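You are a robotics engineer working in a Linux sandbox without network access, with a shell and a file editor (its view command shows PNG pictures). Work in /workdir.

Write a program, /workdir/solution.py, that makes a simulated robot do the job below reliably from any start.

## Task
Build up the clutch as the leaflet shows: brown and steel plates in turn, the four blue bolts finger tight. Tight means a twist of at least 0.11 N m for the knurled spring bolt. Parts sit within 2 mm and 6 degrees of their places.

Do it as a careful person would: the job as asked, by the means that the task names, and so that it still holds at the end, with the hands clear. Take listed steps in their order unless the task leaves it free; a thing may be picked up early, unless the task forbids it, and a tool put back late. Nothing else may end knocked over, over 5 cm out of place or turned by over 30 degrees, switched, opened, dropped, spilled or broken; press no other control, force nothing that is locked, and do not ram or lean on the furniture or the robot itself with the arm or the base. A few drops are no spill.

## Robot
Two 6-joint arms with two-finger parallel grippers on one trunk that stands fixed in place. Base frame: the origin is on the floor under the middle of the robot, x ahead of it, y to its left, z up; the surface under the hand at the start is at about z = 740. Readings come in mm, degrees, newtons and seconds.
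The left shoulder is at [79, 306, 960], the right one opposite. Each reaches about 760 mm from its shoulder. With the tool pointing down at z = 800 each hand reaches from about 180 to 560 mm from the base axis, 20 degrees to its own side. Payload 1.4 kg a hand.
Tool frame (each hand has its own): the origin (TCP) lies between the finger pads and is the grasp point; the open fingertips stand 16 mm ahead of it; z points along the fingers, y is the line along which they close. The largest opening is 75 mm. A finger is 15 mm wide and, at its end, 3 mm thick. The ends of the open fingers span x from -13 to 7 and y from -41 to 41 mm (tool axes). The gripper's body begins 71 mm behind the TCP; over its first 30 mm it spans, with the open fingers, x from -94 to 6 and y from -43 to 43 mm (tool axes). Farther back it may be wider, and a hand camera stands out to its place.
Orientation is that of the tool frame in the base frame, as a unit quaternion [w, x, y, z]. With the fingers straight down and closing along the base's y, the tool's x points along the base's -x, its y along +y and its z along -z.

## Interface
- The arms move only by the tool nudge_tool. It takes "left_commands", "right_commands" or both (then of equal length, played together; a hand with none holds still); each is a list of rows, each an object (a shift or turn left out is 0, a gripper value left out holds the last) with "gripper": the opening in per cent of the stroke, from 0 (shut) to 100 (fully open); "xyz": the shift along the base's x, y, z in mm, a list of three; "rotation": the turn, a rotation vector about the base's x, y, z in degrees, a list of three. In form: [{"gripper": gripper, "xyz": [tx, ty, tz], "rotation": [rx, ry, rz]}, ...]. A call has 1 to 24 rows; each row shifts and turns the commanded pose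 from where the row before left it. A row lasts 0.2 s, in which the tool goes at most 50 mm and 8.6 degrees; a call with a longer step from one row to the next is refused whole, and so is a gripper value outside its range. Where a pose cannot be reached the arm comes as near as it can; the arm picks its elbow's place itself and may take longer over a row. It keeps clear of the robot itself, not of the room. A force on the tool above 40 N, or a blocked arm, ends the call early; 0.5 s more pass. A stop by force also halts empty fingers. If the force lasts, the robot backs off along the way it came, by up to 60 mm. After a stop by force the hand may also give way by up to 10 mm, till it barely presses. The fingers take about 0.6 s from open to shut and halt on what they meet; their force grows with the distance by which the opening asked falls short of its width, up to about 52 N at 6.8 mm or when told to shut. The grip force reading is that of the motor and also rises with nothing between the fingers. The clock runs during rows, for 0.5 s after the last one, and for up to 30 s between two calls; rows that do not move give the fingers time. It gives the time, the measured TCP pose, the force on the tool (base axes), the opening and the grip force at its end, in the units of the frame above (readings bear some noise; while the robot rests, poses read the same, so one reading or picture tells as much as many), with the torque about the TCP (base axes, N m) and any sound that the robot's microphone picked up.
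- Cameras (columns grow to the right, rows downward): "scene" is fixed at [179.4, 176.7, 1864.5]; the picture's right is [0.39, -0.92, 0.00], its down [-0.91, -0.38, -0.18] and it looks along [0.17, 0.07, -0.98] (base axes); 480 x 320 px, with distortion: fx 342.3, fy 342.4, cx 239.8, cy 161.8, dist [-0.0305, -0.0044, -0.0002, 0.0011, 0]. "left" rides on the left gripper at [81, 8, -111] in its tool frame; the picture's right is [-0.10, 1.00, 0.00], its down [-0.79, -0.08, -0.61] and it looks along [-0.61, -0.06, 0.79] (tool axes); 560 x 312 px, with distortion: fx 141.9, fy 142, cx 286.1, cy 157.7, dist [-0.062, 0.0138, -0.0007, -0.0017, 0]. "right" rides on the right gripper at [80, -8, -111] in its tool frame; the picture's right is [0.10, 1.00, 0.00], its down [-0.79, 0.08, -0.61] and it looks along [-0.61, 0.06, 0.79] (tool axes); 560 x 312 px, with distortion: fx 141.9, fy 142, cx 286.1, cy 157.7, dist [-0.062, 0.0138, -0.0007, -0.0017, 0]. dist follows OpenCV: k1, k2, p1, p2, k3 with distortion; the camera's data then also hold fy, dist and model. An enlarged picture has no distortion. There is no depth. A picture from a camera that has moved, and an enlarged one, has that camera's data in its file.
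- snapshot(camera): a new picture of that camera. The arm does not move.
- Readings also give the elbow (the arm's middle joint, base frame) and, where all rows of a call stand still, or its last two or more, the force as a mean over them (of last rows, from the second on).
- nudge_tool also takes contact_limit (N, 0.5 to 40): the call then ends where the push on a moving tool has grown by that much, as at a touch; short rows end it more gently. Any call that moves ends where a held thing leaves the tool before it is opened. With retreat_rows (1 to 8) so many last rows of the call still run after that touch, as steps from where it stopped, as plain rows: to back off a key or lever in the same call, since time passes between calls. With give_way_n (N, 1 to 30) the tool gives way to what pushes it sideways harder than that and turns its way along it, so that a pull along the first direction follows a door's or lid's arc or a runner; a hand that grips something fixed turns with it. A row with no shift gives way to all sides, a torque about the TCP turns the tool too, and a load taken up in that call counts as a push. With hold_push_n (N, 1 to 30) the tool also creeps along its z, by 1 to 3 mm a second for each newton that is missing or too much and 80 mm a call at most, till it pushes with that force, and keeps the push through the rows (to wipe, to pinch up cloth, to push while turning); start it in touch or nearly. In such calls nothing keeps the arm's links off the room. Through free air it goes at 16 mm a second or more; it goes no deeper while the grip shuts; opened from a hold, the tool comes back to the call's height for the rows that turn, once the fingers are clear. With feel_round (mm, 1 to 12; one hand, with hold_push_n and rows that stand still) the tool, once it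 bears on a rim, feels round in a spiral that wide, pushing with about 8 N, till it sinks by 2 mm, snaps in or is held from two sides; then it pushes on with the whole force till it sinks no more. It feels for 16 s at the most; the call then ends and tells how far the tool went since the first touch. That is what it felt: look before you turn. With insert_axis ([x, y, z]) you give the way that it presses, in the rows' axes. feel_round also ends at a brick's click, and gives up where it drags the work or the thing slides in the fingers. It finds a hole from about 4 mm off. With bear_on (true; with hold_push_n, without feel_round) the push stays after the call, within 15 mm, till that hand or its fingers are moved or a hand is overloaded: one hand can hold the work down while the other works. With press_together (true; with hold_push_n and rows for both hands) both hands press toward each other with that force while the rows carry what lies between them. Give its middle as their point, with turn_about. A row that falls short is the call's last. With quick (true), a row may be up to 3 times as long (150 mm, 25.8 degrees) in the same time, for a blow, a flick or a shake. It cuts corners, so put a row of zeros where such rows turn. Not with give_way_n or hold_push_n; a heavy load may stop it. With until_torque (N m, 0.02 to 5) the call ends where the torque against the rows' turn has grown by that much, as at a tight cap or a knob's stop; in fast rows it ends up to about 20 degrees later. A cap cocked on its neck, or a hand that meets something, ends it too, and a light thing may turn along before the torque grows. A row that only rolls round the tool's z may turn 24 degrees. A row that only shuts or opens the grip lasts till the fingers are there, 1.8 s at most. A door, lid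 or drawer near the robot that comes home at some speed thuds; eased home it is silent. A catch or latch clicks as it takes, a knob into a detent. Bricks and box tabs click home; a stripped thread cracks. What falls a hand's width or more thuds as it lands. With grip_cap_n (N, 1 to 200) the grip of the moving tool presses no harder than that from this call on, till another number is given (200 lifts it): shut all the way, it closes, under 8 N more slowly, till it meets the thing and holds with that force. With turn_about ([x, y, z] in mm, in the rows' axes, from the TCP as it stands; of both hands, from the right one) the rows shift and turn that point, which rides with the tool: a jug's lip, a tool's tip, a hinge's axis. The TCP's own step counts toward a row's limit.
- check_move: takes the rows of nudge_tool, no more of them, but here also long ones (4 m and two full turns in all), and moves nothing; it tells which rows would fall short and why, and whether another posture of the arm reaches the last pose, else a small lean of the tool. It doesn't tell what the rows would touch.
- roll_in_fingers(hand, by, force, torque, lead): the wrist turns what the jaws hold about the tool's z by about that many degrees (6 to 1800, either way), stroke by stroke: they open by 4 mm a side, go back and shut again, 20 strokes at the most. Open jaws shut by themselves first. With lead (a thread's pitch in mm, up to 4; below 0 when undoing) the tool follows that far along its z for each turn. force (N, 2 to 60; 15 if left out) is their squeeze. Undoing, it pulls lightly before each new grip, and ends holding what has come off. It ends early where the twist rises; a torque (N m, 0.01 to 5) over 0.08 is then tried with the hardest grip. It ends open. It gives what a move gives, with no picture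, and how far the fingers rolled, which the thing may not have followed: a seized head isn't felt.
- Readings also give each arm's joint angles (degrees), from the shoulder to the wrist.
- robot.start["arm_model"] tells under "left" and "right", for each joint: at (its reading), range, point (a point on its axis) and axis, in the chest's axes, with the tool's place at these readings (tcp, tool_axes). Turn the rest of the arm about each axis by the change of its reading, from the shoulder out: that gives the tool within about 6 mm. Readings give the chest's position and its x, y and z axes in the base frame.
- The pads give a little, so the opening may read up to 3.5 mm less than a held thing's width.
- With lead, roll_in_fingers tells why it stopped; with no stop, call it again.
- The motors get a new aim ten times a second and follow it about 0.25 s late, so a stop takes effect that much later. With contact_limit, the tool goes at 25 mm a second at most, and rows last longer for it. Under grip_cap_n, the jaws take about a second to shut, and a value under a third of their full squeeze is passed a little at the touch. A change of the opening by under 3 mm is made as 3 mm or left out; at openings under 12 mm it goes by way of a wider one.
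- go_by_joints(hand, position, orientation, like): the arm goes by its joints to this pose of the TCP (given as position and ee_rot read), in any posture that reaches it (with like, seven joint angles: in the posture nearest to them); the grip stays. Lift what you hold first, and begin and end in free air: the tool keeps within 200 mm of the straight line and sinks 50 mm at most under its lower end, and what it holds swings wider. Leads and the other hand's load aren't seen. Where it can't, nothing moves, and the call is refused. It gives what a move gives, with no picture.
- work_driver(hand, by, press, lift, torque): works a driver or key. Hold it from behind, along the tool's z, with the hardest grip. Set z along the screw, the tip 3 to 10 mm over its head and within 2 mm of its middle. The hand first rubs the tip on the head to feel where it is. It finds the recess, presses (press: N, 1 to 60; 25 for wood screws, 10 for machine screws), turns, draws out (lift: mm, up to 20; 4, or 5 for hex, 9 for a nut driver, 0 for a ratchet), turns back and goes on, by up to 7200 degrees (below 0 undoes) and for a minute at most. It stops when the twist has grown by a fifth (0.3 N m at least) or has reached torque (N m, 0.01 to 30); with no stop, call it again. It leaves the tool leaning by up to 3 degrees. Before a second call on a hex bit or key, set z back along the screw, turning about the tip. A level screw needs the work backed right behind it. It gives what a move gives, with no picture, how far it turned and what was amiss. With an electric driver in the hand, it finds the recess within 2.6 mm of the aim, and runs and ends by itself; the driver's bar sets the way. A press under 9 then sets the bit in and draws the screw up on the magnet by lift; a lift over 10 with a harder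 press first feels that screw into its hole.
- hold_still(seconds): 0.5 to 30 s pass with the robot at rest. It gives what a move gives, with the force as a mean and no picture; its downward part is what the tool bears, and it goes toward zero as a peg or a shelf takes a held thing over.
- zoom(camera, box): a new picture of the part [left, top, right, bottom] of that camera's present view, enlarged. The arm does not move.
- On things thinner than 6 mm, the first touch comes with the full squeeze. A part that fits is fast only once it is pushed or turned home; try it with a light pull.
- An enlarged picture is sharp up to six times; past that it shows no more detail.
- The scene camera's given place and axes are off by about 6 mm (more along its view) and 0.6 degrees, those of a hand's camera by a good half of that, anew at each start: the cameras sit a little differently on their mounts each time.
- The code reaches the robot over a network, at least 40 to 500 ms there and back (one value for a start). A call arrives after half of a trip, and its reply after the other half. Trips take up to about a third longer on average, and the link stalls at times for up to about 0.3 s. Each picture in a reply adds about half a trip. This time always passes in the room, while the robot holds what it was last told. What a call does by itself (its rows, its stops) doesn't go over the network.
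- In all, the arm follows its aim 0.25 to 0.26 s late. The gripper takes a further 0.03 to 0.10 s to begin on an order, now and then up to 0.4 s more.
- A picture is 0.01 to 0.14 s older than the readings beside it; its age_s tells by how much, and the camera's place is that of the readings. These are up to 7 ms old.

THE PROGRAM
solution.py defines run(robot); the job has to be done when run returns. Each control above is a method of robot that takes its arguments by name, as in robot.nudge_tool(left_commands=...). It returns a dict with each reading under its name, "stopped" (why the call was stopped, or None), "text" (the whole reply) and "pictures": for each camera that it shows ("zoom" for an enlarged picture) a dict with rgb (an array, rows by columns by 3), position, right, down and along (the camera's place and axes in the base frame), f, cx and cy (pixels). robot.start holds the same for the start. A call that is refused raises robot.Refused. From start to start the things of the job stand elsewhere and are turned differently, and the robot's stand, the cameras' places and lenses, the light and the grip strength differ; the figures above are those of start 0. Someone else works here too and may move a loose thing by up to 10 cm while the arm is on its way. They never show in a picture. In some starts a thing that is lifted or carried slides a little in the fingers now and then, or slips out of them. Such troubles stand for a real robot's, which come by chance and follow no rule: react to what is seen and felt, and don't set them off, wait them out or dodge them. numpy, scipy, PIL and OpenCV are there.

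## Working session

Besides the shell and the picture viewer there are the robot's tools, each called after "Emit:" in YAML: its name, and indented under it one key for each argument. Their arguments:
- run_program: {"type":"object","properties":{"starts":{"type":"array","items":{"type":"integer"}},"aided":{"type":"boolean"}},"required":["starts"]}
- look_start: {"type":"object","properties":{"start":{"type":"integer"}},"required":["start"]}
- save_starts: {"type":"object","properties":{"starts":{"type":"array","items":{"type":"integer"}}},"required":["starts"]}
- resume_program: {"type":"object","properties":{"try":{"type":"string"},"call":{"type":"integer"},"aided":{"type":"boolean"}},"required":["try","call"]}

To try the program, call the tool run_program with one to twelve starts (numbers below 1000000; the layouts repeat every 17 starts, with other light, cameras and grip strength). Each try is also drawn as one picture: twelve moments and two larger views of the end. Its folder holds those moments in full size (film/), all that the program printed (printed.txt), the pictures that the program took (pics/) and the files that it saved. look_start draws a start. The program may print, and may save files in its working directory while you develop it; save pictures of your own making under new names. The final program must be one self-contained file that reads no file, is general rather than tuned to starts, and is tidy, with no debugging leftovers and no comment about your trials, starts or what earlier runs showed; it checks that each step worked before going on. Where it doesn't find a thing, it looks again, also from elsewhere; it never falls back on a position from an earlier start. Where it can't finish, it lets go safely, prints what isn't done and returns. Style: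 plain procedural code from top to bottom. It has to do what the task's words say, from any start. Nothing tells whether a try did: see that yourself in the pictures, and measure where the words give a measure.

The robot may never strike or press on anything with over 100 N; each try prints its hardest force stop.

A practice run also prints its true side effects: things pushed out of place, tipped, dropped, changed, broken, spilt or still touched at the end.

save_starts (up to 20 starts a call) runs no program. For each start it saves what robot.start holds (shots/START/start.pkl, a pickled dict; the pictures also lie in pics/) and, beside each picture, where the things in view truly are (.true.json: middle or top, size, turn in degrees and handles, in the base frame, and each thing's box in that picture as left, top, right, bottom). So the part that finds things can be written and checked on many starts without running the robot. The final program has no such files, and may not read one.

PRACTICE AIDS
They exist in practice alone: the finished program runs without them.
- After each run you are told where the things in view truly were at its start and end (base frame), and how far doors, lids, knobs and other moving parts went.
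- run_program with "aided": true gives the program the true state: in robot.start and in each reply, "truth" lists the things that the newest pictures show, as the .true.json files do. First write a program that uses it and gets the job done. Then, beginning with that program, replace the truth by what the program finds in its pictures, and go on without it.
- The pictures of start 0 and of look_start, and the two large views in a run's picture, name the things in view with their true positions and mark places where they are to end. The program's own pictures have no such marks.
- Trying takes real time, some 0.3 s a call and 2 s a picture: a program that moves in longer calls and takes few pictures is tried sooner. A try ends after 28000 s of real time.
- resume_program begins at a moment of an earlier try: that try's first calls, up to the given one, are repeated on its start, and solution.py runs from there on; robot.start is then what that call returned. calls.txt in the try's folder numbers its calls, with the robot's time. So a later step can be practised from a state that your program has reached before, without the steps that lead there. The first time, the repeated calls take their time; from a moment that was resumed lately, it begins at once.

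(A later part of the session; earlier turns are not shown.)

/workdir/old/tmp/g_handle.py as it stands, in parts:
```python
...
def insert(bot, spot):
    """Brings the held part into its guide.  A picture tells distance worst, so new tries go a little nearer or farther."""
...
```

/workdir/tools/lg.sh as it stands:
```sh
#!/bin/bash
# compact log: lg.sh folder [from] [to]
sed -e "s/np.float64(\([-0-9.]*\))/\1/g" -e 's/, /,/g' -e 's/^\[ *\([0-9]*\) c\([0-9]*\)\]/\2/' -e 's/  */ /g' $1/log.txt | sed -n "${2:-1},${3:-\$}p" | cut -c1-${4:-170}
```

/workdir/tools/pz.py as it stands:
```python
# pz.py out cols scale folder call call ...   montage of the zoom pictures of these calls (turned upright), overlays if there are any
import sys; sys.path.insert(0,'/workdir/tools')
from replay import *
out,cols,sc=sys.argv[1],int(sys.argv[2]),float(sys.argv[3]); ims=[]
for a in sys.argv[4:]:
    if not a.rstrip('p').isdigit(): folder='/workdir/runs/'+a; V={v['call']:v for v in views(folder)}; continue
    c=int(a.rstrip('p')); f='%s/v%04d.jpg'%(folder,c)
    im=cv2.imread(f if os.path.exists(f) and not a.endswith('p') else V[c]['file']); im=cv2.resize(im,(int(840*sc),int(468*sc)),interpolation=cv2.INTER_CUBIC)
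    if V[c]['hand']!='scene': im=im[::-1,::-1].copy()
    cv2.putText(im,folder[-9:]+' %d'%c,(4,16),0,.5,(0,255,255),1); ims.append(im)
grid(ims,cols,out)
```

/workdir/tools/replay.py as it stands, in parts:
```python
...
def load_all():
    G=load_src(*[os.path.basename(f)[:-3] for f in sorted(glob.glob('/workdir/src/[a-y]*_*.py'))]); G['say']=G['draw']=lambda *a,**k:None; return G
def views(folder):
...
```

```bash
cd /workdir; tools/lg.sh runs/034_start104 1 3000 170 | awk '/DONE 16/{f=1} /DONE 17/{f=0} f' | grep -v "^[0-9]* basket [0-9.]* *$" | head -170
```

```text
540 DONE 16 spring real 1778 cpu 108
540 plan left bolt [615.0,100.0,819.0] w 19.7 head -27 lean 42 40 cost 2 44
542 green tray 0.91 ([5.97,-1.85,-9.98,-0.55,0.85,-0.45],1.0)
543 find left {'bolt': (1,[0.96,0.26,0.24])}
543 found bolt [-4.36,4.22,14.59,-0.77,-2.67,-3.23] 2.78 1 True
543 plan left bolt [615.0,100.0,819.0] w 19.7 head -25 lean 44 40 cost 1 43
545 part 0.93 [-2.6,1.38,1.34,0.36,-0.79,0.0]
545 steer 0.0 aside [2.93,-0.52,0.24] above 16.45 turn 0.75 pressed 0.0
547 part 0.82 [-0.5,0.24,-0.07,0.16,-1.24,0.01]
547 steer 0.0 aside [-0.23,0.1,-0.02] above -1.05 turn 1.08 pressed 0.0
548 grip 18.1 59.6 [0.25,-0.16,0.99,0.26,-1.05,-0.04]
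549 bring left bolt 5 2.86 [19.88,49.05,73.77,15.83,87.89,-1.51]
551 basket 0.9 ([-0.89,0.98,-1.8,0.12,0.01,-0.03],1.0)
552 held 0.69 [0.19,-0.05,-0.55,0.78,0.54,0.01] 17.8
554 held 0.79 [0.25,0.18,-0.67,0.73,0.6,0.01] 17.8
554 steer 3.5 aside [0.36,0.31,0.01] above 10.41 turn 0.45 pressed 0.0
556 held 0.83 [0.26,0.08,-0.61,0.34,0.24,0.01] 17.8
556 steer 3.5 aside [1.63,-0.2,0.05] above 5.35 turn 0.75 pressed 2.45
558 held 0.84 [0.31,0.15,-0.69,0.58,0.54,0.02] 17.8
558 steer 3.5 aside [-0.82,-0.33,-0.03] above 5.19 turn 0.26 pressed 2.45
560 lower -2.5 aside [0.1,0.11,0.0] above -1.47 turn 0.33 [-1.1,0.4,1.9]
562 lower -5.5 aside [-0.72,0.32,-0.02] above -5.93 turn 0.36 [-3.8,0.9,0.9]
565 bolt 0.89 [0.05,-0.0,72.86]
565 stroke 52 60 60
567 basket 0.64 ([-2.62,0.63,-2.59,0.04,0.51,0.29],0.96)
567 steer 0.0 aside [-1.54,-2.17,0.03] above 7.12 turn 0.91 pressed 0.0
569 basket 0.61 ([-0.12,0.07,0.43,-0.14,0.11,-0.03],1.0)
569 steer 0.0 aside [2.2,0.49,0.02] above -0.21 turn 0.8 pressed 0.0
571 basket 0.71 ([0.92,0.54,2.91,0.01,-0.45,0.04],1.0)
571 learn [1.82,-1.38,7.7] [-0.58,-1.1,-0.23]
573 basket 0.67 ([0.37,-0.82,0.93,0.0,-0.21,-0.27],1.0)
573 learn [0.29,-0.46,1.86] [0.53,-0.64,-0.55]
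575 basket 0.75 ([0.43,2.02,-3.13,0.24,0.28,-0.02],1.0)
575 learn [-3.55,1.89,-11.77] [0.4,1.91,-0.09]
577 basket 0.78 ([0.44,0.1,-2.36,0.04,-0.09,-0.02],1.0)
577 learn [-0.17,0.95,-1.66] [-0.4,0.02,0.53]
579 bolt 0.8 [0.11,-0.01,73.04]
579 steer 0.0 aside [-1.19,0.22,-0.02] above 1.96 turn 0.53 pressed 0.0
581 bolt 0.84 [0.1,0.02,73.0]
581 steer 0.0 aside [0.3,0.08,0.0] above 2.62 turn 0.42 pressed 2.5
583 bolt 0.91 [0.04,0.13,72.43]
583 steer 0.0 aside [0.57,0.64,-0.01] above -0.8 turn 0.24 pressed 0.0
584 stroke 0 head 72.7 twist 0.12 18.9 14.9 [10.4,-0.71,2.0] [-7.8,0.0,0.1]
585 TEXT left hand out of reach,approached as far as the arm can: row 1 (row 1: the arm can't take that pose from this posture; short by 0.0 mm and 3.0 degrees)
587 bolt 0.49 [0.06,0.01,72.54]
587 steer 0.0 aside [-2.66,-7.88,0.14] above -6.58 turn 120.16 pressed 0.0
590 bolt 0.13 [0.02,-0.01,74.27]
590 steer 0.0 aside [-6.06,4.67,-0.18] above 15.61 turn 1.11 pressed 1.51
592 bolt 0.26 [-0.04,0.04,71.35]
592 steer 0.0 aside [0.62,0.22,0.0] above 17.08 turn 1.56 pressed 4.06
594 bolt 0.2 [-0.02,0.02,71.48]
594 steer 0.0 aside [-0.05,-1.32,0.03] above 0.03 turn 0.34 pressed 0.0
595 stroke 1 head 72.37 twist 0.16 0.0 0.0 [2.86,0.61,-0.31] [-9.2,-0.1,0.8]
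597 TROUBLE bolt RuntimeError the bolt doesn't get tight
598 LOOSE bolt [614.14,100.69,813.07] []
601 basket 0.89 ([-0.36,-0.13,5.53,-0.18,-0.66,-0.05],1.0)
601 landmark basket [1.81,1.1,0.0,0.0,0.0,-0.05]
602 green tray 1.0 ([0.87,-0.17,3.88,-0.04,0.07,-0.59],1.0)
602 landmark green tray [1.71,0.61,0.0,0.0,0.0,-0.59]
605 bolt 0.24 [-0.02,-0.05,76.92]
607 bolt 0.38 [0.03,0.05,71.29]
609 bolt 0.21 [-0.01,-0.02,65.77]
611 bolt 0.17 [0.0,-0.09,78.5]
619 fallen scene bolt 150 [(0.67,[643.0,91.0,59.0],90),(0.55,[551.0,28.0,15.0],180),(0.51,[540.0,122.0,12.0],90),(0.46,[537.0,122.0,15.0],180)]
622 basket 0.89 ([1.95,1.46,-0.69,0.16,-0.15,0.03],1.0)
632 fallen left bolt 150 [(0.84,[647.0,85.0,58.0],90),(0.66,[642.0,86.0,62.0],0),(0.51,[524.0,92.0,16.0],180),(0.5,[651.0,81.0,60.0],180)]
632 plan left bolt None w 19.7 head -29 lean 44 132 cost 276 454
634 basket 0.93 ([-0.01,-0.13,-0.22,-0.22,-0.62,0.01],0.65)
635 fallen left bolt 32 [(0.94,[643.0,86.0,61.0],90),(0.67,[662.0,73.0,58.0],180),(0.64,[643.0,86.0,60.0],0),(0.51,[710.0,47.0,14.0],90)]
635 found bolt [-2.99,-1.28,-4.33,-0.31,0.01,15.79] 90.0 0 True
635 plan left bolt None w 19.7 head -29 lean 44 132 cost 259 437
637 part 0.54 [-2.5,0.63,-4.21,0.57,-0.11,0.03]
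637 steer 0.0 aside [5.7,0.15,0.24] above 26.66 turn 0.71 pressed 0.0
639 part 0.62 [-0.68,-0.77,-2.68,-0.63,0.1,0.06]
639 steer 0.0 aside [2.88,-0.15,0.12] above 0.95 turn 0.63 pressed 2.07
641 part 0.64 [0.45,0.16,-0.01,-1.72,0.34,-0.44]
641 steer 0.0 aside [1.01,-0.3,0.04] above 0.96 turn 1.92 pressed 2.07
642 grip 18.5 59.7 [0.29,-0.11,-0.95,-1.61,1.04,-0.42]
643 lay left 161.5 2 [411.68,383.93,760.24] 300 42 90.77 3.54
645 green tray 0.86 ([-5.68,5.18,-2.96,1.56,1.13,-0.87],1.0)
647 sink [0.2,-0.2,-0.4] [-1.8,-1.0,1.9]
648 sink [0.4,0.1,0.0] [-0.3,0.8,1.4]
649 sink [0.0,0.0,-0.4] [-0.2,1.1,2.1]
650 sink [-0.9,-0.3,-0.3] [-2.7,-1.7,1.2]
651 sink [-0.1,0.1,-0.4] [-0.7,-1.1,1.7]
652 sink [0.3,-0.1,0.5] [-0.8,0.3,2.3]
653 sink [0.3,-1.1,2.7] [-2.4,-0.2,7.4]
654 sink [0.2,-1.9,5.7] [-6.6,1.8,16.1]
664 fallen scene bolt 168 [(0.93,[418.0,384.0,12.0],90),(0.46,[422.0,381.0,14.0],180),(0.38,[419.0,376.0,15.0],0)]
664 plan left bolt [615.0,100.0,819.0] w 19.7 head -61 lean 34 56 cost 106 165
667 green tray 1.0 ([-4.76,-1.57,4.4,-0.15,0.69,-0.4],0.5)
668 fallen left bolt 32 [(0.76,[410.0,383.0,14.0],90),(0.39,[412.0,380.0,12.0],180),(0.33,[414.0,378.0,16.0],0)]
668 found bolt [-2.11,-7.6,-2.62,-1.62,0.0,0.07] 90.0 0 False
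668 plan left bolt [615.0,100.0,819.0] w 19.7 head -60 lean 34 56 cost 92 151
670 part 0.69 [-3.75,-0.18,-0.41,0.34,0.02,-0.01]
670 steer 0.0 aside [-1.13,-0.45,-0.01] above 25.33 turn 0.53 pressed 0.0
672 part 0.72 [-0.15,-0.38,-0.03,-0.3,-0.0,-0.0]
672 steer 0.0 aside [-0.74,-0.4,-0.01] above 1.3 turn 0.57 pressed 0.0
674 part 0.69 [0.19,-0.18,0.14,0.22,-0.01,-0.01]
674 steer 0.0 aside [0.16,0.84,0.02] above 1.25 turn 0.51 pressed 0.0
676 part 0.69 [0.32,0.05,-0.31,0.22,-0.02,0.0]
676 steer 0.0 aside [-0.95,-1.88,-0.05] above 1.26 turn 0.7 pressed 0.0
678 part 0.64 [0.06,0.14,-0.06,-0.17,0.01,-0.0]
678 steer 0.0 aside [0.27,0.54,0.01] above 1.42 turn 0.4 pressed 0.0
680 part 0.64 [0.11,-0.13,-0.2,0.22,-0.01,-0.0]
680 steer 0.0 aside [-0.41,-0.04,-0.0] above 1.2 turn 0.79 pressed 0.0
681 grip 18.5 60.1 [-0.57,0.03,0.34,0.26,-0.68,0.3]
682 bring left bolt 340 3.43 [19.57,42.91,97.51,-18.19,87.34,-1.55]
685 basket 0.71 ([-1.55,0.34,2.44,0.1,0.36,0.12],1.0)
686 held 0.54 [2.45,-0.28,1.11,-2.99,-3.29,-0.02] 18.3
688 held 0.71 [2.78,-0.38,1.3,-4.01,-3.55,0.03] 18.3
688 steer 3.5 aside [1.88,-0.41,0.06] above 12.43 turn 1.1 pressed 0.0
690 held 0.8 [2.58,-0.31,1.28,-3.49,-1.78,0.01] 18.3
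690 steer 3.5 aside [-0.23,0.35,-0.01] above 2.64 turn 1.31 pressed 0.0
692 lower -2.5 aside [0.96,0.43,0.03] above -0.91 turn 1.11 [-5.1,0.9,3.2]
694 lower -5.5 aside [2.49,-0.16,0.08] above -1.79 turn 0.9 [-6.1,0.9,3.5]
696 lower -8.5 aside [2.2,-0.28,0.07] above -5.37 turn 1.04 [-2.1,-0.2,2.0]
699 bolt 0.57 [0.02,-0.16,72.6]
699 stroke 52 60 60
701 basket 0.65 ([-2.0,0.65,-3.64,0.08,0.49,0.17],0.97)
701 steer 0.0 aside [-2.35,1.14,-0.06] above 7.38 turn 0.82 pressed 0.0
703 basket 0.65 ([-0.63,-0.38,0.17,-0.1,0.08,-0.11],1.0)
703 steer 0.0 aside [0.44,1.14,-0.02] above -0.9 turn 0.29 pressed 0.0
705 basket 0.75 ([0.99,0.71,2.81,0.01,-0.45,0.12],1.0)
705 learn [0.51,-0.9,7.29] [-0.07,-1.07,-0.08]
707 basket 0.73 ([0.91,-0.3,1.01,0.01,-0.21,-0.22],1.0)
707 learn [1.63,-0.3,2.95] [0.05,-0.77,-0.19]
709 basket 0.75 ([0.04,1.12,-2.93,0.17,0.29,-0.04],1.0)
709 learn [-5.62,2.52,-11.72] [0.67,1.98,-0.43]
711 basket 0.77 ([0.45,0.44,-2.52,0.12,-0.03,-0.09],1.0)
711 learn [-0.66,0.43,-2.15] [-0.67,0.12,0.36]
713 bolt 0.81 [0.11,0.0,72.82]
713 steer 0.0 aside [-0.26,-0.93,0.02] above 1.23 turn 0.85 pressed 0.0
714 stroke 0 head 72.71 twist 0.09 18.9 16.4 [4.47,-0.49,-0.74] [-3.3,-2.2,-0.8]
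717 bolt 0.77 [0.1,0.06,72.55]
717 steer 0.0 aside [-0.71,-0.78,0.01] above 0.94 turn 0.18 pressed 0.0
718 stroke 1 head 72.46 twist 0.12 18.9 14.8 [4.62,-0.44,1.15] [-8.1,-0.5,-0.7]
721 bolt 0.72 [0.14,-0.03,72.34]
721 steer 0.0 aside [0.52,-0.81,0.03] above 2.32 turn 0.53 pressed 0.0
723 bolt 0.88 [0.01,0.13,71.9]
723 steer 0.0 aside [0.76,0.89,-0.01] above -1.02 turn 0.69 pressed 0.0
724 stroke 2 head 72.07 twist 0.1 18.9 15.4 [5.13,-1.64,1.18] [-7.7,-0.8,-0.2]
727 bolt 0.79 [0.08,0.04,71.9]
727 steer 0.0 aside [-1.54,-1.05,0.01] above 0.41 turn 0.62 pressed 0.0
728 stroke 3 head 71.82 twist 0.17 18.9 15.1 [4.42,1.49,-2.44] [-8.6,-1.9,0.3]
731 bolt 0.89 [0.07,0.08,71.36]
731 steer 0.0 aside [-0.56,-0.4,0.0] above -0.88 turn 0.19 pressed 0.0
732 stroke 4 head 71.42 twist 0.15 18.9 14.1 [4.67,0.08,-0.28] [-8.7,-0.9,-0.5]
735 bolt 0.79 [0.17,-0.08,71.23]
735 steer 0.0 aside [0.17,-0.1,0.0] above 1.17 turn 0.33 pressed 0.0
736 stroke 5 head 71.16 twist 0.14 18.9 11.9 [4.77,0.04,-0.24] [-8.9,-1.1,-0.7]
739 bolt 0.83 [0.17,-0.08,70.79]
739 steer 0.0 aside [-0.41,0.28,-0.01] above 1.05 turn 0.29 pressed 0.0
740 stroke 6 head 70.81 twist 0.15 18.9 14.8 [4.5,-1.02,1.52] [-7.7,0.1,1.3]
743 bolt 0.73 [0.14,-0.07,70.48]
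743 steer 0.0 aside [-0.15,0.08,-0.0] above 0.32 turn 0.46 pressed 0.0
744 stroke 7 head 70.48 twist 0.1 18.9 11.4 [4.92,-0.38,-0.61] [-5.8,-1.2,0.1]
747 bolt 0.66 [0.12,-0.07,70.36]
747 steer 0.0 aside [0.89,-0.54,0.03] above 0.52 turn 0.22 pressed 0.0
748 stroke 8 head 70.25 twist 0.09 18.3 11.8 [4.7,-1.94,2.41] [-5.6,-1.0,0.6]
751 bolt 0.8 [0.16,-0.07,69.81]
751 steer 0.0 aside [-0.23,0.89,-0.03] above -1.09 turn 0.38 pressed 0.0
752 stroke 9 head 69.86 twist 0.15 18.9 15.4 [4.7,0.05,-1.0] [-8.3,-1.5,0.8]
755 bolt 0.66 [0.14,-0.04,69.53]
755 steer 0.0 aside [0.24,0.62,-0.01] above 1.02 turn 0.23 pressed 0.0
756 stroke 10 head 69.53 twist 0.14 18.9 13.9 [5.16,-1.68,1.22] [-8.6,-1.1,0.5]
759 bolt 0.74 [0.0,0.11,69.13]
759 steer 0.0 aside [-0.13,-0.15,0.0] above -0.25 turn 0.17 pressed 0.0
760 stroke 11 head 69.16 twist 0.13 18.9 14.9 [4.78,0.01,-0.31] [-6.9,-2.2,-0.3]
763 bolt 0.62 [0.0,0.12,68.67]
```

```bash
cd /workdir; sed -n '584,591p' runs/034_start104/calls.txt | cut -c1-700; grep -h "TEXT" runs/034_start*/log.txt | cut -c1-220 | head -60
```

```text
584 1017.7 s nudge_tool
585 1019.3 s nudge_tool
586 1020.6 s nudge_tool
587 1020.9 s zoom
588 1027.0 s nudge_tool
589 1028.2 s nudge_tool
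590 1028.5 s zoom
591 1031.5 s nudge_tool
[1019 c585] TEXT left hand out of reach, approached as far as the arm can: row 1 (row 1: the arm can't take that pose from this posture; short by 0.0 mm and 3.0 degrees)
[1864 c961] TEXT left hand out of reach, approached as far as the arm can: row 2 (row 2: the arm can't take that pose from this posture; short by 5.0 mm and 2.0 degrees)
[2035 c1056] TEXT left hand out of reach, approached as far as the arm can: row 2 (row 2: the arm can't take that pose from this posture; short by 16.0 mm and 1.0 degrees)
```

```bash
cd /workdir; cat > /tmp/a4.py <<'E'
import sys; sys.path.insert(0,'/workdir/tools')
from replay import *
G=load_all()
st=pickle.load(open('/workdir/shots/0/start.pkl','rb'))
for j in st['arm_model']['left']['joints'] if 'joints' in st['arm_model']['left'] else st['arm_model']['left']: print(j)
for s,calls in ((104,(569,571,573,575,577,579,587,590)),(111,range(940,1060))):
    V={v['call']:v for v in views('/workdir/runs/034_start%d'%s)}
    for c in calls:
        if c in V and V[c]['hand']=='left':
            q=G['inverse']('left',V[c]['pose']); print(s,c,None if q is None else q.round(1),V[c]['pose'][:3,3].round(), [l[:90] for l in V[c]['log'] if 'basket' in l or 'learn' in l or 'TROU' in l])
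E
python3 /tmp/a4.py | sed -e "s/np.float64(\([-0-9.]*\))/\1/g" | cut -c1-250
```

```text
at
range
point
axis
slides
tcp
tool_axes
104 569 [ 30.7  62.1  49.2  42.9 138.6  59.3] [606.  92. 850.] ['basket 0.61 ([-0.12, 0.07, 0.43, -0.14, 0.11, -0.03], 1.0)']
104 571 [ 26.9  46.2  83.9   3.3 118.5  24.5] [602.  96. 845.] ['basket 0.71 ([0.92, 0.54, 2.91, 0.01, -0.45, 0.04], 1.0)', 'learn [1.82, -1.38, 7.7] [-0.58, -1.1, -0.23]']
104 573 [20.3 41.5 93.1 -8.4 90.   0.6] [604.  98. 851.] ['basket 0.67 ([0.37, -0.82, 0.93, 0.0, -0.21, -0.27], 1.0)', 'learn [0.29, -0.46, 1.86] [0.53, -0.64, -0.55]']
104 575 [ 13.8  44.5  84.4   1.8  62.  -24.9] [610. 101. 861.] ['basket 0.75 ([0.43, 2.02, -3.13, 0.24, 0.28, -0.02], 1.0)', 'learn [-3.55, 1.89, -11.77] [0.4, 1.91, -0.09]']
104 577 [ 10.   63.8  45.3  46.7  42.2 -61.1] [611. 104. 849.] ['basket 0.78 ([0.44, 0.1, -2.36, 0.04, -0.09, -0.02], 1.0)', 'learn [-0.17, 0.95, -1.66] [-0.4, 0.02, 0.53]']
104 579 [ 30.8  63.2  49.9  41.9 137.8  59.5] [604.  90. 835.] ['basket 0.65']
104 587 [ 10.3  61.6  55.9  33.8  42.8 -60.3] [615. 102. 826.] ['basket 0.78']
104 590 [ 31.   59.5  54.1  41.2 137.7  60.7] [597.  91. 848.] ['basket 0.62']
111 940 [ 29.4  29.  129.7 -14.7  88.8  -3. ] [407. 103. 764.] []
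111 944 [16.8 46.9 71.6 26.  89.2 -2.4] [597. 138. 856.] ['basket 0.99 ([5.18, 0.94, -0.71, -0.29, -0.87, 0.15], 0.84)']
111 945 [16.8 46.9 71.6 26.  89.2 -2.4] [597. 138. 855.] []
111 947 [16.2 48.2 73.8 21.7 89.  -2.7] [601. 142. 838.] ['basket 0.89']
111 949 [16.2 49.4 73.7 20.5 88.8 -2.7] [603. 141. 829.] ['basket 0.9']
111 951 [16.4 49.5 73.5 20.7 88.9 -2.6] [603. 139. 829.] ['basket 0.86']
111 953 [16.3 50.  73.6 20.  88.9 -2.7] [603. 139. 824.] ['basket 0.88']
111 955 [16.3 50.2 73.9 19.5 88.9 -2.7] [603. 139. 822.] ['basket 0.87']
111 958 [16.2 48.  66.4 28.3 88.6 -2.7] [611. 137. 872.] ['basket 0.91']
111 960 [ 26.   62.3  47.1  49.6 132.4  55.1] [601. 132. 843.] ['basket 0.64 ([0.22, 3.53, 2.74, 1.0, 1.42, 5.58], 1.0)']
111 962 [ 25.9  75.5  17.3  69.  134.   59.3] [612. 131. 858.] ['basket 0.23 ([-3.18, -6.47, 0.51, -2.53, 3.97, -2.64], 1.0)']
111 963 None [606. 133. 855.] ['basket 0.43 ([-51.55, 8.87, -17.7, -1.99, -1.51, -8.99], 0.5)', 'TROUBLE bolt RuntimeError the basket is lost from sight']
111 971 [16.5 32.3 89.1 33.5 89.9 -0.1] [504. 168. 870.] ['basket 0.76']
111 973 [17.8 37.6 80.2 37.  90.1  0. ] [525. 151. 872.] ['basket 0.92']
111 975 [ 27.2  65.2  45.5  50.3 137.8  59.9] [602. 132. 831.] ['basket 0.79 ([4.14, 3.62, 7.79, 1.18, 1.21, 0.79], 1.0)']
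111 977 [ 27.1  71.8  30.3  61.1 138.9  60.9] [608. 132. 840.] ['basket 0.74 ([1.41, -0.9, 1.63, -0.04, 0.06, 0.05], 1.0)']
111 979 [ 23.4  48.6  77.9  15.  119.4  25.1] [602. 137. 834.] ['basket 0.75 ([19.59, -11.65, 13.97, -1.71, -3.41, -0.24], 1.0)', 'learn [19.06, -8.21, 16.89] [-1.51, -3.87, -0.77]']
111 981 [16.7 44.6 84.9  0.9 91.5 -0.4] [624. 136. 849.] ['basket 0.23 ([4.87, 1.1, -1.95, 0.88, -1.08, 2.24], 1.0)']
111 982 [16.8 44.7 84.6  0.9 91.4 -0.6] [625. 135. 850.] ['basket 0.8 ([-19.73, 8.71, -20.0, 1.02, 1.86, -0.4], 0.6)', 'learn [-18.56, 1.96, -15.23] [0.49, 1.44, -0.62]']
111 984 [ 10.7  46.5  81.9   8.4  63.9 -25.4] [610. 138. 841.] ['basket 0.88 ([0.4, -3.57, -0.63, -0.89, -0.58, -0.03], 0.81)', 'learn [-4.07, 0.51, -7.77] [-0.49, 1.01, 0.13]']
111 986 [  6.6  66.4  41.8  51.4  43.9 -60.5] [614. 141. 835.] ['basket 0.8 ([-11.54, -0.15, -4.59, -0.91, 1.85, 0.22], 0.97)', 'learn [-12.99, 1.16, -5.91] [-1.44, 2.11, 0.59]']
111 988 [ 26.9  72.1  33.8  57.3 138.2  60.3] [608. 133. 821.] ['basket 0.25 ([5.18, 0.48, -11.93, -0.01, 0.5, -0.8], 1.0)']
111 989 [ 26.9  72.1  33.7  57.3 138.2  60.3] [608. 133. 821.] ['basket 0.48 ([30.63, 8.21, 3.28, -1.71, -2.49, -6.08], 1.0)', 'TROUBLE bolt RuntimeError the basket is lost from sight']
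111 999 [16.5 31.8 89.7 33.2 89.8 -0.4] [503. 169. 871.] ['basket 0.99']
111 1001 [17.7 37.9 79.7 37.5 90.  -0.3] [525. 151. 871.] ['basket 0.91']
111 1003 [ 27.2  64.7  46.3  49.7 138.   60. ] [602. 132. 832.] ['basket 0.76 ([4.29, 4.28, 7.43, 1.15, 1.23, 0.88], 1.0)']
111 1005 [ 27.   72.6  29.   61.9 138.9  61.2] [608. 133. 839.] ['basket 0.78 ([2.07, -1.43, 2.09, -0.05, -0.01, -0.01], 1.0)']
111 1007 [ 23.4  48.2  77.3  14.4 120.2  24.6] [607. 137. 843.] ['basket 0.23 ([8.05, 8.91, -2.09, -0.64, -1.29, -3.98], 1.0)']
111 1008 [ 23.2  48.6  77.1  14.7 119.3  24.6] [607. 136. 840.] ['basket 0.43 ([3.12, 0.24, -9.54, 0.05, -1.5, -6.57], 0.98)', 'TROUBLE bolt RuntimeError the basket is lost from sight']
111 1018 [16.6 32.5 89.  33.9 89.9  0. ] [503. 168. 869.] ['basket 0.36 ([-5.68, -5.62, -12.11, -0.21, 1.16, -0.81], 1.0)']
111 1019 [16.6 32.5 89.  33.9 89.9  0. ] [503. 168. 869.] ['basket 0.98 ([-7.45, -4.83, -11.9, -1.11, -1.19, -0.96], 1.0)']
111 1021 [17.9 37.6 80.4 36.9 90.1 -0. ] [524. 151. 871.] ['basket 0.91']
111 1023 [ 27.3  66.4  43.5  51.2 138.   60.1] [604. 130. 830.] ['basket 0.43 ([8.62, 10.39, 6.83, 0.54, -0.69, -5.65], 1.0)']
111 1024 [ 27.3  66.4  43.5  51.2 138.   60.1] [604. 130. 830.] ['basket 0.73 ([5.76, 3.57, 8.55, 1.39, 0.76, 0.65], 1.0)']
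111 1026 [ 27.1  69.3  35.2  57.9 139.2  60.4] [607. 134. 842.] ['basket 0.73 ([-0.95, 0.34, 0.35, -0.25, 0.45, 0.23], 1.0)']
111 1028 [ 23.2  48.7  78.   13.2 120.3  25. ] [607. 139. 836.] ['basket 0.83 ([7.06, -6.46, 0.95, -0.58, -1.65, -0.42], 1.0)', 'learn [2.2, -7.59, 2.33] [-0.83, -0.56, -1.78]']
111 1030 [17.2 44.2 87.1  2.6 91.  -0.9] [606. 135. 834.] ['basket 0.87 ([-4.73, 1.68, -7.99, -0.11, 0.04, -0.14], 0.86)', 'learn [-0.65, 2.11, -1.49] [-0.48, -1.98, 0.62]']
111 1032 [ 10.7  46.5  82.1   7.8  64.3 -25.1] [611. 140. 840.] ['basket 0.86 ([-0.29, -3.06, -0.1, -0.88, -0.48, -0.16], 0.81)', 'learn [-5.62, 0.24, -6.96] [-0.62, 1.39, -0.44]']
111 1034 [  6.7  66.2  42.8  51.4  43.7 -60.8] [610. 141. 831.] ['basket 0.84 ([-4.36, -2.05, 1.77, -1.24, 0.66, 0.29], 1.0)', 'learn [-5.83, 0.92, 1.95] [-1.53, 0.85, 1.02]']
111 1036 [ 27.   72.9  32.4  58.7 138.3  60.7] [606. 132. 820.] ['basket 0.32 ([-11.07, -1.04, 8.55, 0.02, 0.45, -1.52], 1.0)']
111 1037 [ 27.   72.9  32.4  58.6 138.3  60.7] [606. 132. 820.] ['basket 0.52 ([4.32, 14.17, 1.84, 3.18, 3.09, 13.43], 1.0)', 'TROUBLE bolt RuntimeError the basket is lost from sight']
111 1047 [16.2 32.  89.  34.  89.8 -0.4] [504. 170. 872.] ['basket 0.99']
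111 1049 [17.9 38.1 79.6 37.4 90.  -0. ] [525. 150. 870.] ['basket 0.93']
111 1051 [ 27.5  64.1  47.3  49.1 138.1  60.2] [600. 130. 833.] ['basket 0.41 ([6.96, 10.45, 6.37, -0.55, 1.09, -1.59], 1.0)']
111 1052 [ 27.5  64.1  47.3  49.1 138.1  60.2] [600. 130. 833.] ['basket 0.77 ([4.74, 5.01, 7.59, 1.33, 1.01, 0.76], 1.0)']
111 1054 [ 27.   75.3  22.   66.5 138.2  60.1] [608. 132. 845.] ['basket 0.27 ([17.2, 5.37, -13.56, 1.04, 0.85, -2.27], 1.0)']
111 1055 [ 27.   75.1  22.5  66.2 138.2  60.1] [608. 132. 844.] ['basket 0.72 ([5.34, -2.93, 4.09, -0.21, 0.03, 0.12], 1.0)']
111 1057 None [612. 131. 859.] ['basket 0.79 ([-3.81, 3.68, -1.8, -0.05, 0.04, -0.01], 1.0)']
111 1059 [ 26.4  69.   36.1  57.8 141.8  59.5] [608. 148. 844.] ['basket 0.79 ([10.32, -15.85, 13.22, -1.95, -1.83, -0.28], 1.0)', 'TROUBLE bolt RuntimeError the hand comes down on something']
```

```bash
cd /workdir; tools/lg.sh runs/034_start111 1 3000 150 | awk '$1>=925 && $1<=1075' | grep -v "^[0-9]* basket [0-9.]* *$" | head -130; for s in 102 104 105 107 109 111 112 116 117 118; do echo $s $(grep -h "stroke [0-9]* [0-9]* [0-9]*$" runs/034_start$s/log.txt | cut -d']' -f2 | tr '\n' ';'); done
```

```text
925 firm 16 1 head 66.49 twist 0.08 17.7 36.6 [-4.27,0.27,-7.77] 1.12
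926 firm 16 2 head 66.49 twist 0.25 17.7 36.9 [-3.3,0.65,-8.21] 1.71
928 bolt 0.85 [0.13,0.04,66.47]
928 steer 0.0 aside [0.34,0.22,0.01] above 1.29 turn 0.4 pressed 0.0
929 firm 17 1 head 66.39 twist 0.22 17.7 36.1 [-3.1,1.42,-7.82] 2.26
932 SEAT bolt 0.89 [0.11,-0.18,0.47,-0.24,0.38,0.01]
933 TRUE bolt [585.0,148.0] -82.0 []
933 DONE 19 bolt real 6214 cpu 205
933 plan left bolt [599.0,127.0,819.0] w 19.7 head -27 lean 35 40 cost 3 47
935 green tray 0.98 ([1.49,1.34,1.06,0.62,-1.54,0.25],0.66)
936 find left {'bolt': (1,[1.0,0.26])}
936 found bolt [2.3,-1.09,-0.85,-0.26,-0.35,-0.24] 0.43 1 True
936 plan left bolt [599.0,127.0,819.0] w 19.7 head -32 lean 36 40 cost 3 44
938 part 0.9 [2.19,-1.71,0.82,0.07,0.01,-0.0]
938 steer 0.0 aside [-2.11,0.28,0.17] above 14.88 turn 0.58 pressed 0.0
940 part 0.99 [0.42,-0.87,0.16,0.04,0.01,-0.02]
940 steer 0.0 aside [-1.21,0.13,0.1] above 0.74 turn 0.47 pressed 0.0
941 grip 17.7 53.3 [0.94,-0.7,-0.72,0.25,0.37,0.11]
942 bring left bolt 5 2.38 [16.57,49.34,74.01,21.07,88.99,-2.73]
944 basket 0.99 ([5.18,0.94,-0.71,-0.29,-0.87,0.15],0.84)
945 held 0.82 [0.46,-0.22,-0.48,0.28,-0.09,-0.0] 17.7
947 held 0.76 [0.37,0.14,-0.23,0.16,-0.61,0.0] 17.7
947 steer 3.5 aside [-2.76,1.66,0.23] above 11.99 turn 0.78 pressed 0.0
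949 held 0.83 [0.44,0.0,0.03,-0.18,-0.95,0.0] 17.7
949 steer 3.5 aside [-0.92,1.26,0.08] above 3.33 turn 1.02 pressed 0.0
951 held 0.87 [0.53,0.08,-0.01,0.1,-1.06,0.01] 17.7
951 steer 3.5 aside [-0.23,-0.04,0.02] above 3.2 turn 0.95 pressed 0.0
953 lower -2.5 aside [-0.1,0.07,0.01] above -1.87 turn 0.9 [-1.4,0.0,2.1]
955 lower -5.5 aside [0.14,0.3,-0.01] above -4.21 turn 1.02 [0.4,-0.3,2.2]
958 bolt 0.99 [0.15,-0.13,72.4]
958 stroke 48 56 56
960 basket 0.64 ([0.22,3.53,2.74,1.0,1.42,5.58],1.0)
960 steer 0.0 aside [-8.23,0.26,0.22] above 3.83 turn 6.47 pressed 0.0
961 TEXT left hand out of reach,approached as far as the arm can: row 2 (row 2: the arm can't take that pose from this posture; short by 5.0 mm and 2.
962 basket 0.23 ([-3.18,-6.47,0.51,-2.53,3.97,-2.64],1.0)
963 basket 0.43 ([-51.55,8.87,-17.7,-1.99,-1.51,-8.99],0.5)
963 TROUBLE bolt RuntimeError the basket is lost from sight
964 LOOSE bolt [599.14,127.48,814.79] []
967 basket 0.98 ([0.48,0.73,15.26,0.14,-0.02,-0.15],1.0)
967 landmark basket [6.45,3.45,0.0,0.0,0.0,-0.15]
968 green tray 1.0 ([1.21,-0.83,14.48,0.01,0.14,-0.32],1.0)
968 landmark green tray [4.1,2.78,0.0,0.0,0.0,-0.32]
971 bolt 0.27 [-0.04,-0.05,63.68]
973 bolt 0.99 [0.06,-0.09,72.5]
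973 stroke 52 60 60
975 basket 0.79 ([4.14,3.62,7.79,1.18,1.21,0.79],1.0)
975 steer 0.0 aside [-5.17,1.41,0.28] above -8.15 turn 2.02 pressed 0.0
977 basket 0.74 ([1.41,-0.9,1.63,-0.04,0.06,0.05],1.0)
977 steer 0.0 aside [-1.26,0.91,0.13] above 0.18 turn 0.37 pressed 2.1
979 basket 0.75 ([19.59,-11.65,13.97,-1.71,-3.41,-0.24],1.0)
979 learn [19.06,-8.21,16.89] [-1.51,-3.87,-0.77]
981 basket 0.23 ([4.87,1.1,-1.95,0.88,-1.08,2.24],1.0)
982 basket 0.8 ([-19.73,8.71,-20.0,1.02,1.86,-0.4],0.6)
982 learn [-18.56,1.96,-15.23] [0.49,1.44,-0.62]
984 basket 0.88 ([0.4,-3.57,-0.63,-0.89,-0.58,-0.03],0.81)
984 learn [-4.07,0.51,-7.77] [-0.49,1.01,0.13]
986 basket 0.8 ([-11.54,-0.15,-4.59,-0.91,1.85,0.22],0.97)
986 learn [-12.99,1.16,-5.91] [-1.44,2.11,0.59]
988 basket 0.25 ([5.18,0.48,-11.93,-0.01,0.5,-0.8],1.0)
989 basket 0.48 ([30.63,8.21,3.28,-1.71,-2.49,-6.08],1.0)
989 TROUBLE bolt RuntimeError the basket is lost from sight
990 LOOSE bolt [599.14,127.48,814.79] []
995 basket 0.98 ([0.48,0.74,15.25,0.14,-0.02,-0.13],1.0)
995 landmark basket [6.45,3.46,0.0,0.0,0.0,-0.13]
996 green tray 1.0 ([1.26,-0.79,14.37,0.04,0.1,-0.31],1.0)
996 landmark green tray [4.13,2.8,0.0,0.0,0.0,-0.31]
999 bolt 0.44 [-0.08,-0.17,66.32]
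1001 bolt 0.93 [0.02,-0.15,72.36]
1001 stroke 52 60 60
1003 basket 0.76 ([4.29,4.28,7.43,1.15,1.23,0.88],1.0)
1003 steer 0.0 aside [-5.6,1.44,0.3] above -6.49 turn 2.29 pressed 0.0
1005 basket 0.78 ([2.07,-1.43,2.09,-0.05,-0.01,-0.01],1.0)
1005 steer 0.0 aside [-1.22,1.67,0.2] above -1.6 turn 0.35 pressed 0.0
1007 basket 0.23 ([8.05,8.91,-2.09,-0.64,-1.29,-3.98],1.0)
1008 basket 0.43 ([3.12,0.24,-9.54,0.05,-1.5,-6.57],0.98)
1008 TROUBLE bolt RuntimeError the basket is lost from sight
1009 LOOSE bolt [599.14,127.48,814.79] []
1014 basket 0.98 ([0.56,0.76,15.12,0.14,-0.04,-0.15],1.0)
1014 landmark basket [6.47,3.46,0.0,0.0,0.0,-0.15]
1015 green tray 1.0 ([1.25,-0.88,14.52,-0.04,0.2,-0.31],1.0)
1015 landmark green tray [4.15,2.74,0.0,0.0,0.0,-0.31]
1018 basket 0.36 ([-5.68,-5.62,-12.11,-0.21,1.16,-0.81],1.0)
1019 basket 0.98 ([-7.45,-4.83,-11.9,-1.11,-1.19,-0.96],1.0)
1019 bolt 0.44 [-0.02,-0.05,66.52]
1021 bolt 0.94 [0.02,-0.19,72.3]
1021 stroke 52 60 60
1023 basket 0.43 ([8.62,10.39,6.83,0.54,-0.69,-5.65],1.0)
1024 basket 0.73 ([5.76,3.57,8.55,1.39,0.76,0.65],1.0)
1024 steer 0.0 aside [-4.82,-0.42,0.05] above -9.2 turn 1.9 pressed 0.0
1026 basket 0.73 ([-0.95,0.34,0.35,-0.25,0.45,0.23],1.0)
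1026 steer 0.0 aside [-0.46,1.24,0.14] above 2.22 turn 0.97 pressed 2.62
1028 basket 0.83 ([7.06,-6.46,0.95,-0.58,-1.65,-0.42],1.0)
1028 learn [2.2,-7.59,2.33] [-0.83,-0.56,-1.78]
1030 basket 0.87 ([-4.73,1.68,-7.99,-0.11,0.04,-0.14],0.86)
1030 learn [-0.65,2.11,-1.49] [-0.48,-1.98,0.62]
1032 basket 0.86 ([-0.29,-3.06,-0.1,-0.88,-0.48,-0.16],0.81)
1032 learn [-5.62,0.24,-6.96] [-0.62,1.39,-0.44]
1034 basket 0.84 ([-4.36,-2.05,1.77,-1.24,0.66,0.29],1.0)
1034 learn [-5.83,0.92,1.95] [-1.53,0.85,1.02]
1036 basket 0.32 ([-11.07,-1.04,8.55,0.02,0.45,-1.52],1.0)
1037 basket 0.52 ([4.32,14.17,1.84,3.18,3.09,13.43],1.0)
1037 TROUBLE bolt RuntimeError the basket is lost from sight
1038 LOOSE bolt [599.14,127.48,814.79] []
1043 basket 0.98 ([0.52,0.73,15.2,0.13,-0.02,-0.16],1.0)
1043 landmark basket [6.46,3.44,0.0,0.0,0.0,-0.16]
1044 green tray 1.0 ([1.28,-0.79,14.28,0.01,0.11,-0.31],1.0)
1044 landmark green tray [4.14,2.77,0.0,0.0,0.0,-0.31]
1047 bolt 0.4 [0.0,0.0,66.19]
1049 bolt 0.95 [0.04,-0.14,72.32]
1049 stroke 52 60 60
1051 basket 0.41 ([6.96,10.45,6.37,-0.55,1.09,-1.59],1.0)
1052 basket 0.77 ([4.74,5.01,7.59,1.33,1.01,0.76],1.0)
1052 steer 0.0 aside [-7.41,1.3,0.3] above -5.58 turn 2.48 pressed 0.0
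1054 basket 0.27 ([17.2,5.37,-13.56,1.04,0.85,-2.27],1.0)
1055 basket 0.72 ([5.34,-2.93,4.09,-0.21,0.03,0.12],1.0)
1055 steer 0.0 aside [-3.78,4.77,0.56] above 1.62 turn 1.36 pressed 0.0
1056 TEXT left hand out of reach,approached as far as the arm can: row 2 (row 2: the arm can't take that pose from this posture; short by 16.0 mm and 
1057 basket 0.79 ([-3.81,3.68,-1.8,-0.05,0.04,-0.01],1.0)
1057 steer 0.0 aside [-1.43,-3.0,-0.25] above 18.95 turn 0.7 pressed 4.0
1059 basket 0.79 ([10.32,-15.85,13.22,-1.95,-1.83,-0.28],1.0)
1059 steer 0.0 aside [10.23,26.27,1.09] above -9.82 turn 5.29 pressed 8.0
1059 TROUBLE bolt RuntimeError the hand comes down on something
1060 LOOSE bolt [599.14,127.48,814.79] []
1065 basket 0.98 ([0.55,0.75,15.16,0.14,-0.04,-0.13],1.0)
1065 landmark basket [6.47,3.46,0.0,0.0,0.0,-0.13]
1066 green tray 1.0 ([1.22,-0.88,14.57,0.03,0.2,-0.31],1.0)
1066 landmark green tray [4.13,2.75,0.0,0.0,0.0,-0.31]
1069 basket 0.17 ([-3.22,7.94,13.96,-0.67,0.62,-0.92],1.0)
1070 basket 0.97 ([-18.11,10.31,-24.71,0.85,0.83,-0.47],1.0)
1070 bolt 0.41 [0.01,0.0,68.18]
102 stroke 12 68 68; stroke 12 68 68; stroke 12 68 68; stroke 12 68 68;
104 stroke 52 60 60; stroke 52 60 60; stroke 40 60 60; stroke 44 68 68; stroke 52 56 56;
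105 stroke 12 68 68; stroke 12 68 68; stroke 12 68 68; stroke 16 68 68;
107 stroke 12 68 68; stroke 12 68 68; stroke 12 68 68; stroke 12 68 68;
109 stroke 28 68 68; stroke 16 68 68; stroke 12 68 68; stroke 40 68 68;
111 stroke 48 60 60; stroke 40 64 64; stroke 36 68 68; stroke 48 56 56; stroke 52 60 60; stroke 52 60 60; stroke 52 60 60; stroke 52 60 60; stroke 52 60 60;
112 stroke 12 68 68; stroke 12 68 68; stroke 12 68 68; stroke 16 68 68;
116 stroke 56 56 56; stroke 48 56 56; stroke 44 60 60; stroke 56 52 52;
117 stroke 48 56 56; stroke 44 64 64; stroke 36 64 60; stroke 52 56 56;
118 stroke 56 40 36; stroke 56 44 44; stroke 56 52 52; stroke 56 28 28;
```

```bash
cd /workdir; python3 tools/pz.py /tmp/m.png 3 .7 034_start111 960 975 979 981 988 1007 1023 1036 1054; python3 - <<'E'
import sys; sys.path.insert(0,'/workdir/tools')
from replay import *
st=pickle.load(open('/workdir/shots/0/start.pkl','rb')); print(st['arm_model']['left']['range'])
D=[]
for s in (102,104,105,107,109,111,112,116,117,118):
    V=views('/workdir/runs/034_start%d'%s)
    for a,b in zip(V,V[1:]):
        if b['call']==a['call']+1 and a['hand']==b['hand']!='scene':
            D.append((np.linalg.norm((a['pose']-b['pose'])[:3,3]),s,a['call'],a['step']))
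d=np.array([x[0] for x in D]); print(len(d),np.percentile(d,[50,75,90,95,99]).round(2)); print([(round(x[0],1),)+x[1:] for x in sorted(D)[::-1][:40]])
E
```

```text
[[-148.0, 173.0], [-88.0, 118.0], [0.0, 0.0], [2.0, 175.0], [-88.0, 88.0], [2.0, 178.0], [-118.0, 118.0]]
810 [0.01 0.11 0.15 0.19 0.59]
[(np.float64(7.0), 111, 962, 19), (np.float64(3.2), 111, 1007, 19), (np.float64(2.1), 111, 981, 19), (np.float64(1.6), 111, 1087, 19), (np.float64(0.9), 111, 1054, 19), (np.float64(0.7), 109, 720, 16), (np.float64(0.6), 107, 68, 1), (np.float64(0.6), 107, 345, 11), (np.float64(0.6), 112, 143, 4), (np.float64(0.5), 111, 1080, 19), (np.float64(0.5), 111, 916, 18), (np.float64(0.5), 117, 348, 10), (np.float64(0.5), 104, 117, 3), (np.float64(0.4), 105, 307, 10), (np.float64(0.4), 117, 189, 5), (np.float64(0.3), 118, 942, 18), (np.float64(0.3), 117, 840, 18), (np.float64(0.3), 116, 1504, 19), (np.float64(0.3), 109, 245, 7), (np.float64(0.3), 109, 1018, 18), (np.float64(0.3), 111, 678, 17), (np.float64(0.3), 118, 799, 17), (np.float64(0.3), 111, 944, 19), (np.float64(0.2), 109, 1139, 19), (np.float64(0.2), 109, 58, 1), (np.float64(0.2), 118, 1029, 18), (np.float64(0.2), 118, 850, 17), (np.float64(0.2), 116, 1181, 17), (np.float64(0.2), 118, 933, 18), (np.float64(0.2), 118, 48, 0), (np.float64(0.2), 118, 329, 9), (np.float64(0.2), 118, 358, 10), (np.float64(0.2), 118, 502, 14), (np.float64(0.2), 118, 474, 13), (np.float64(0.2), 117, 484, 14), (np.float64(0.2), 118, 170, 4), (np.float64(0.2), 104, 480, 14), (np.float64(0.2), 104, 404, 11), (np.float64(0.2), 116, 376, 9), (np.float64(0.2), 116, 756, 10)]
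```

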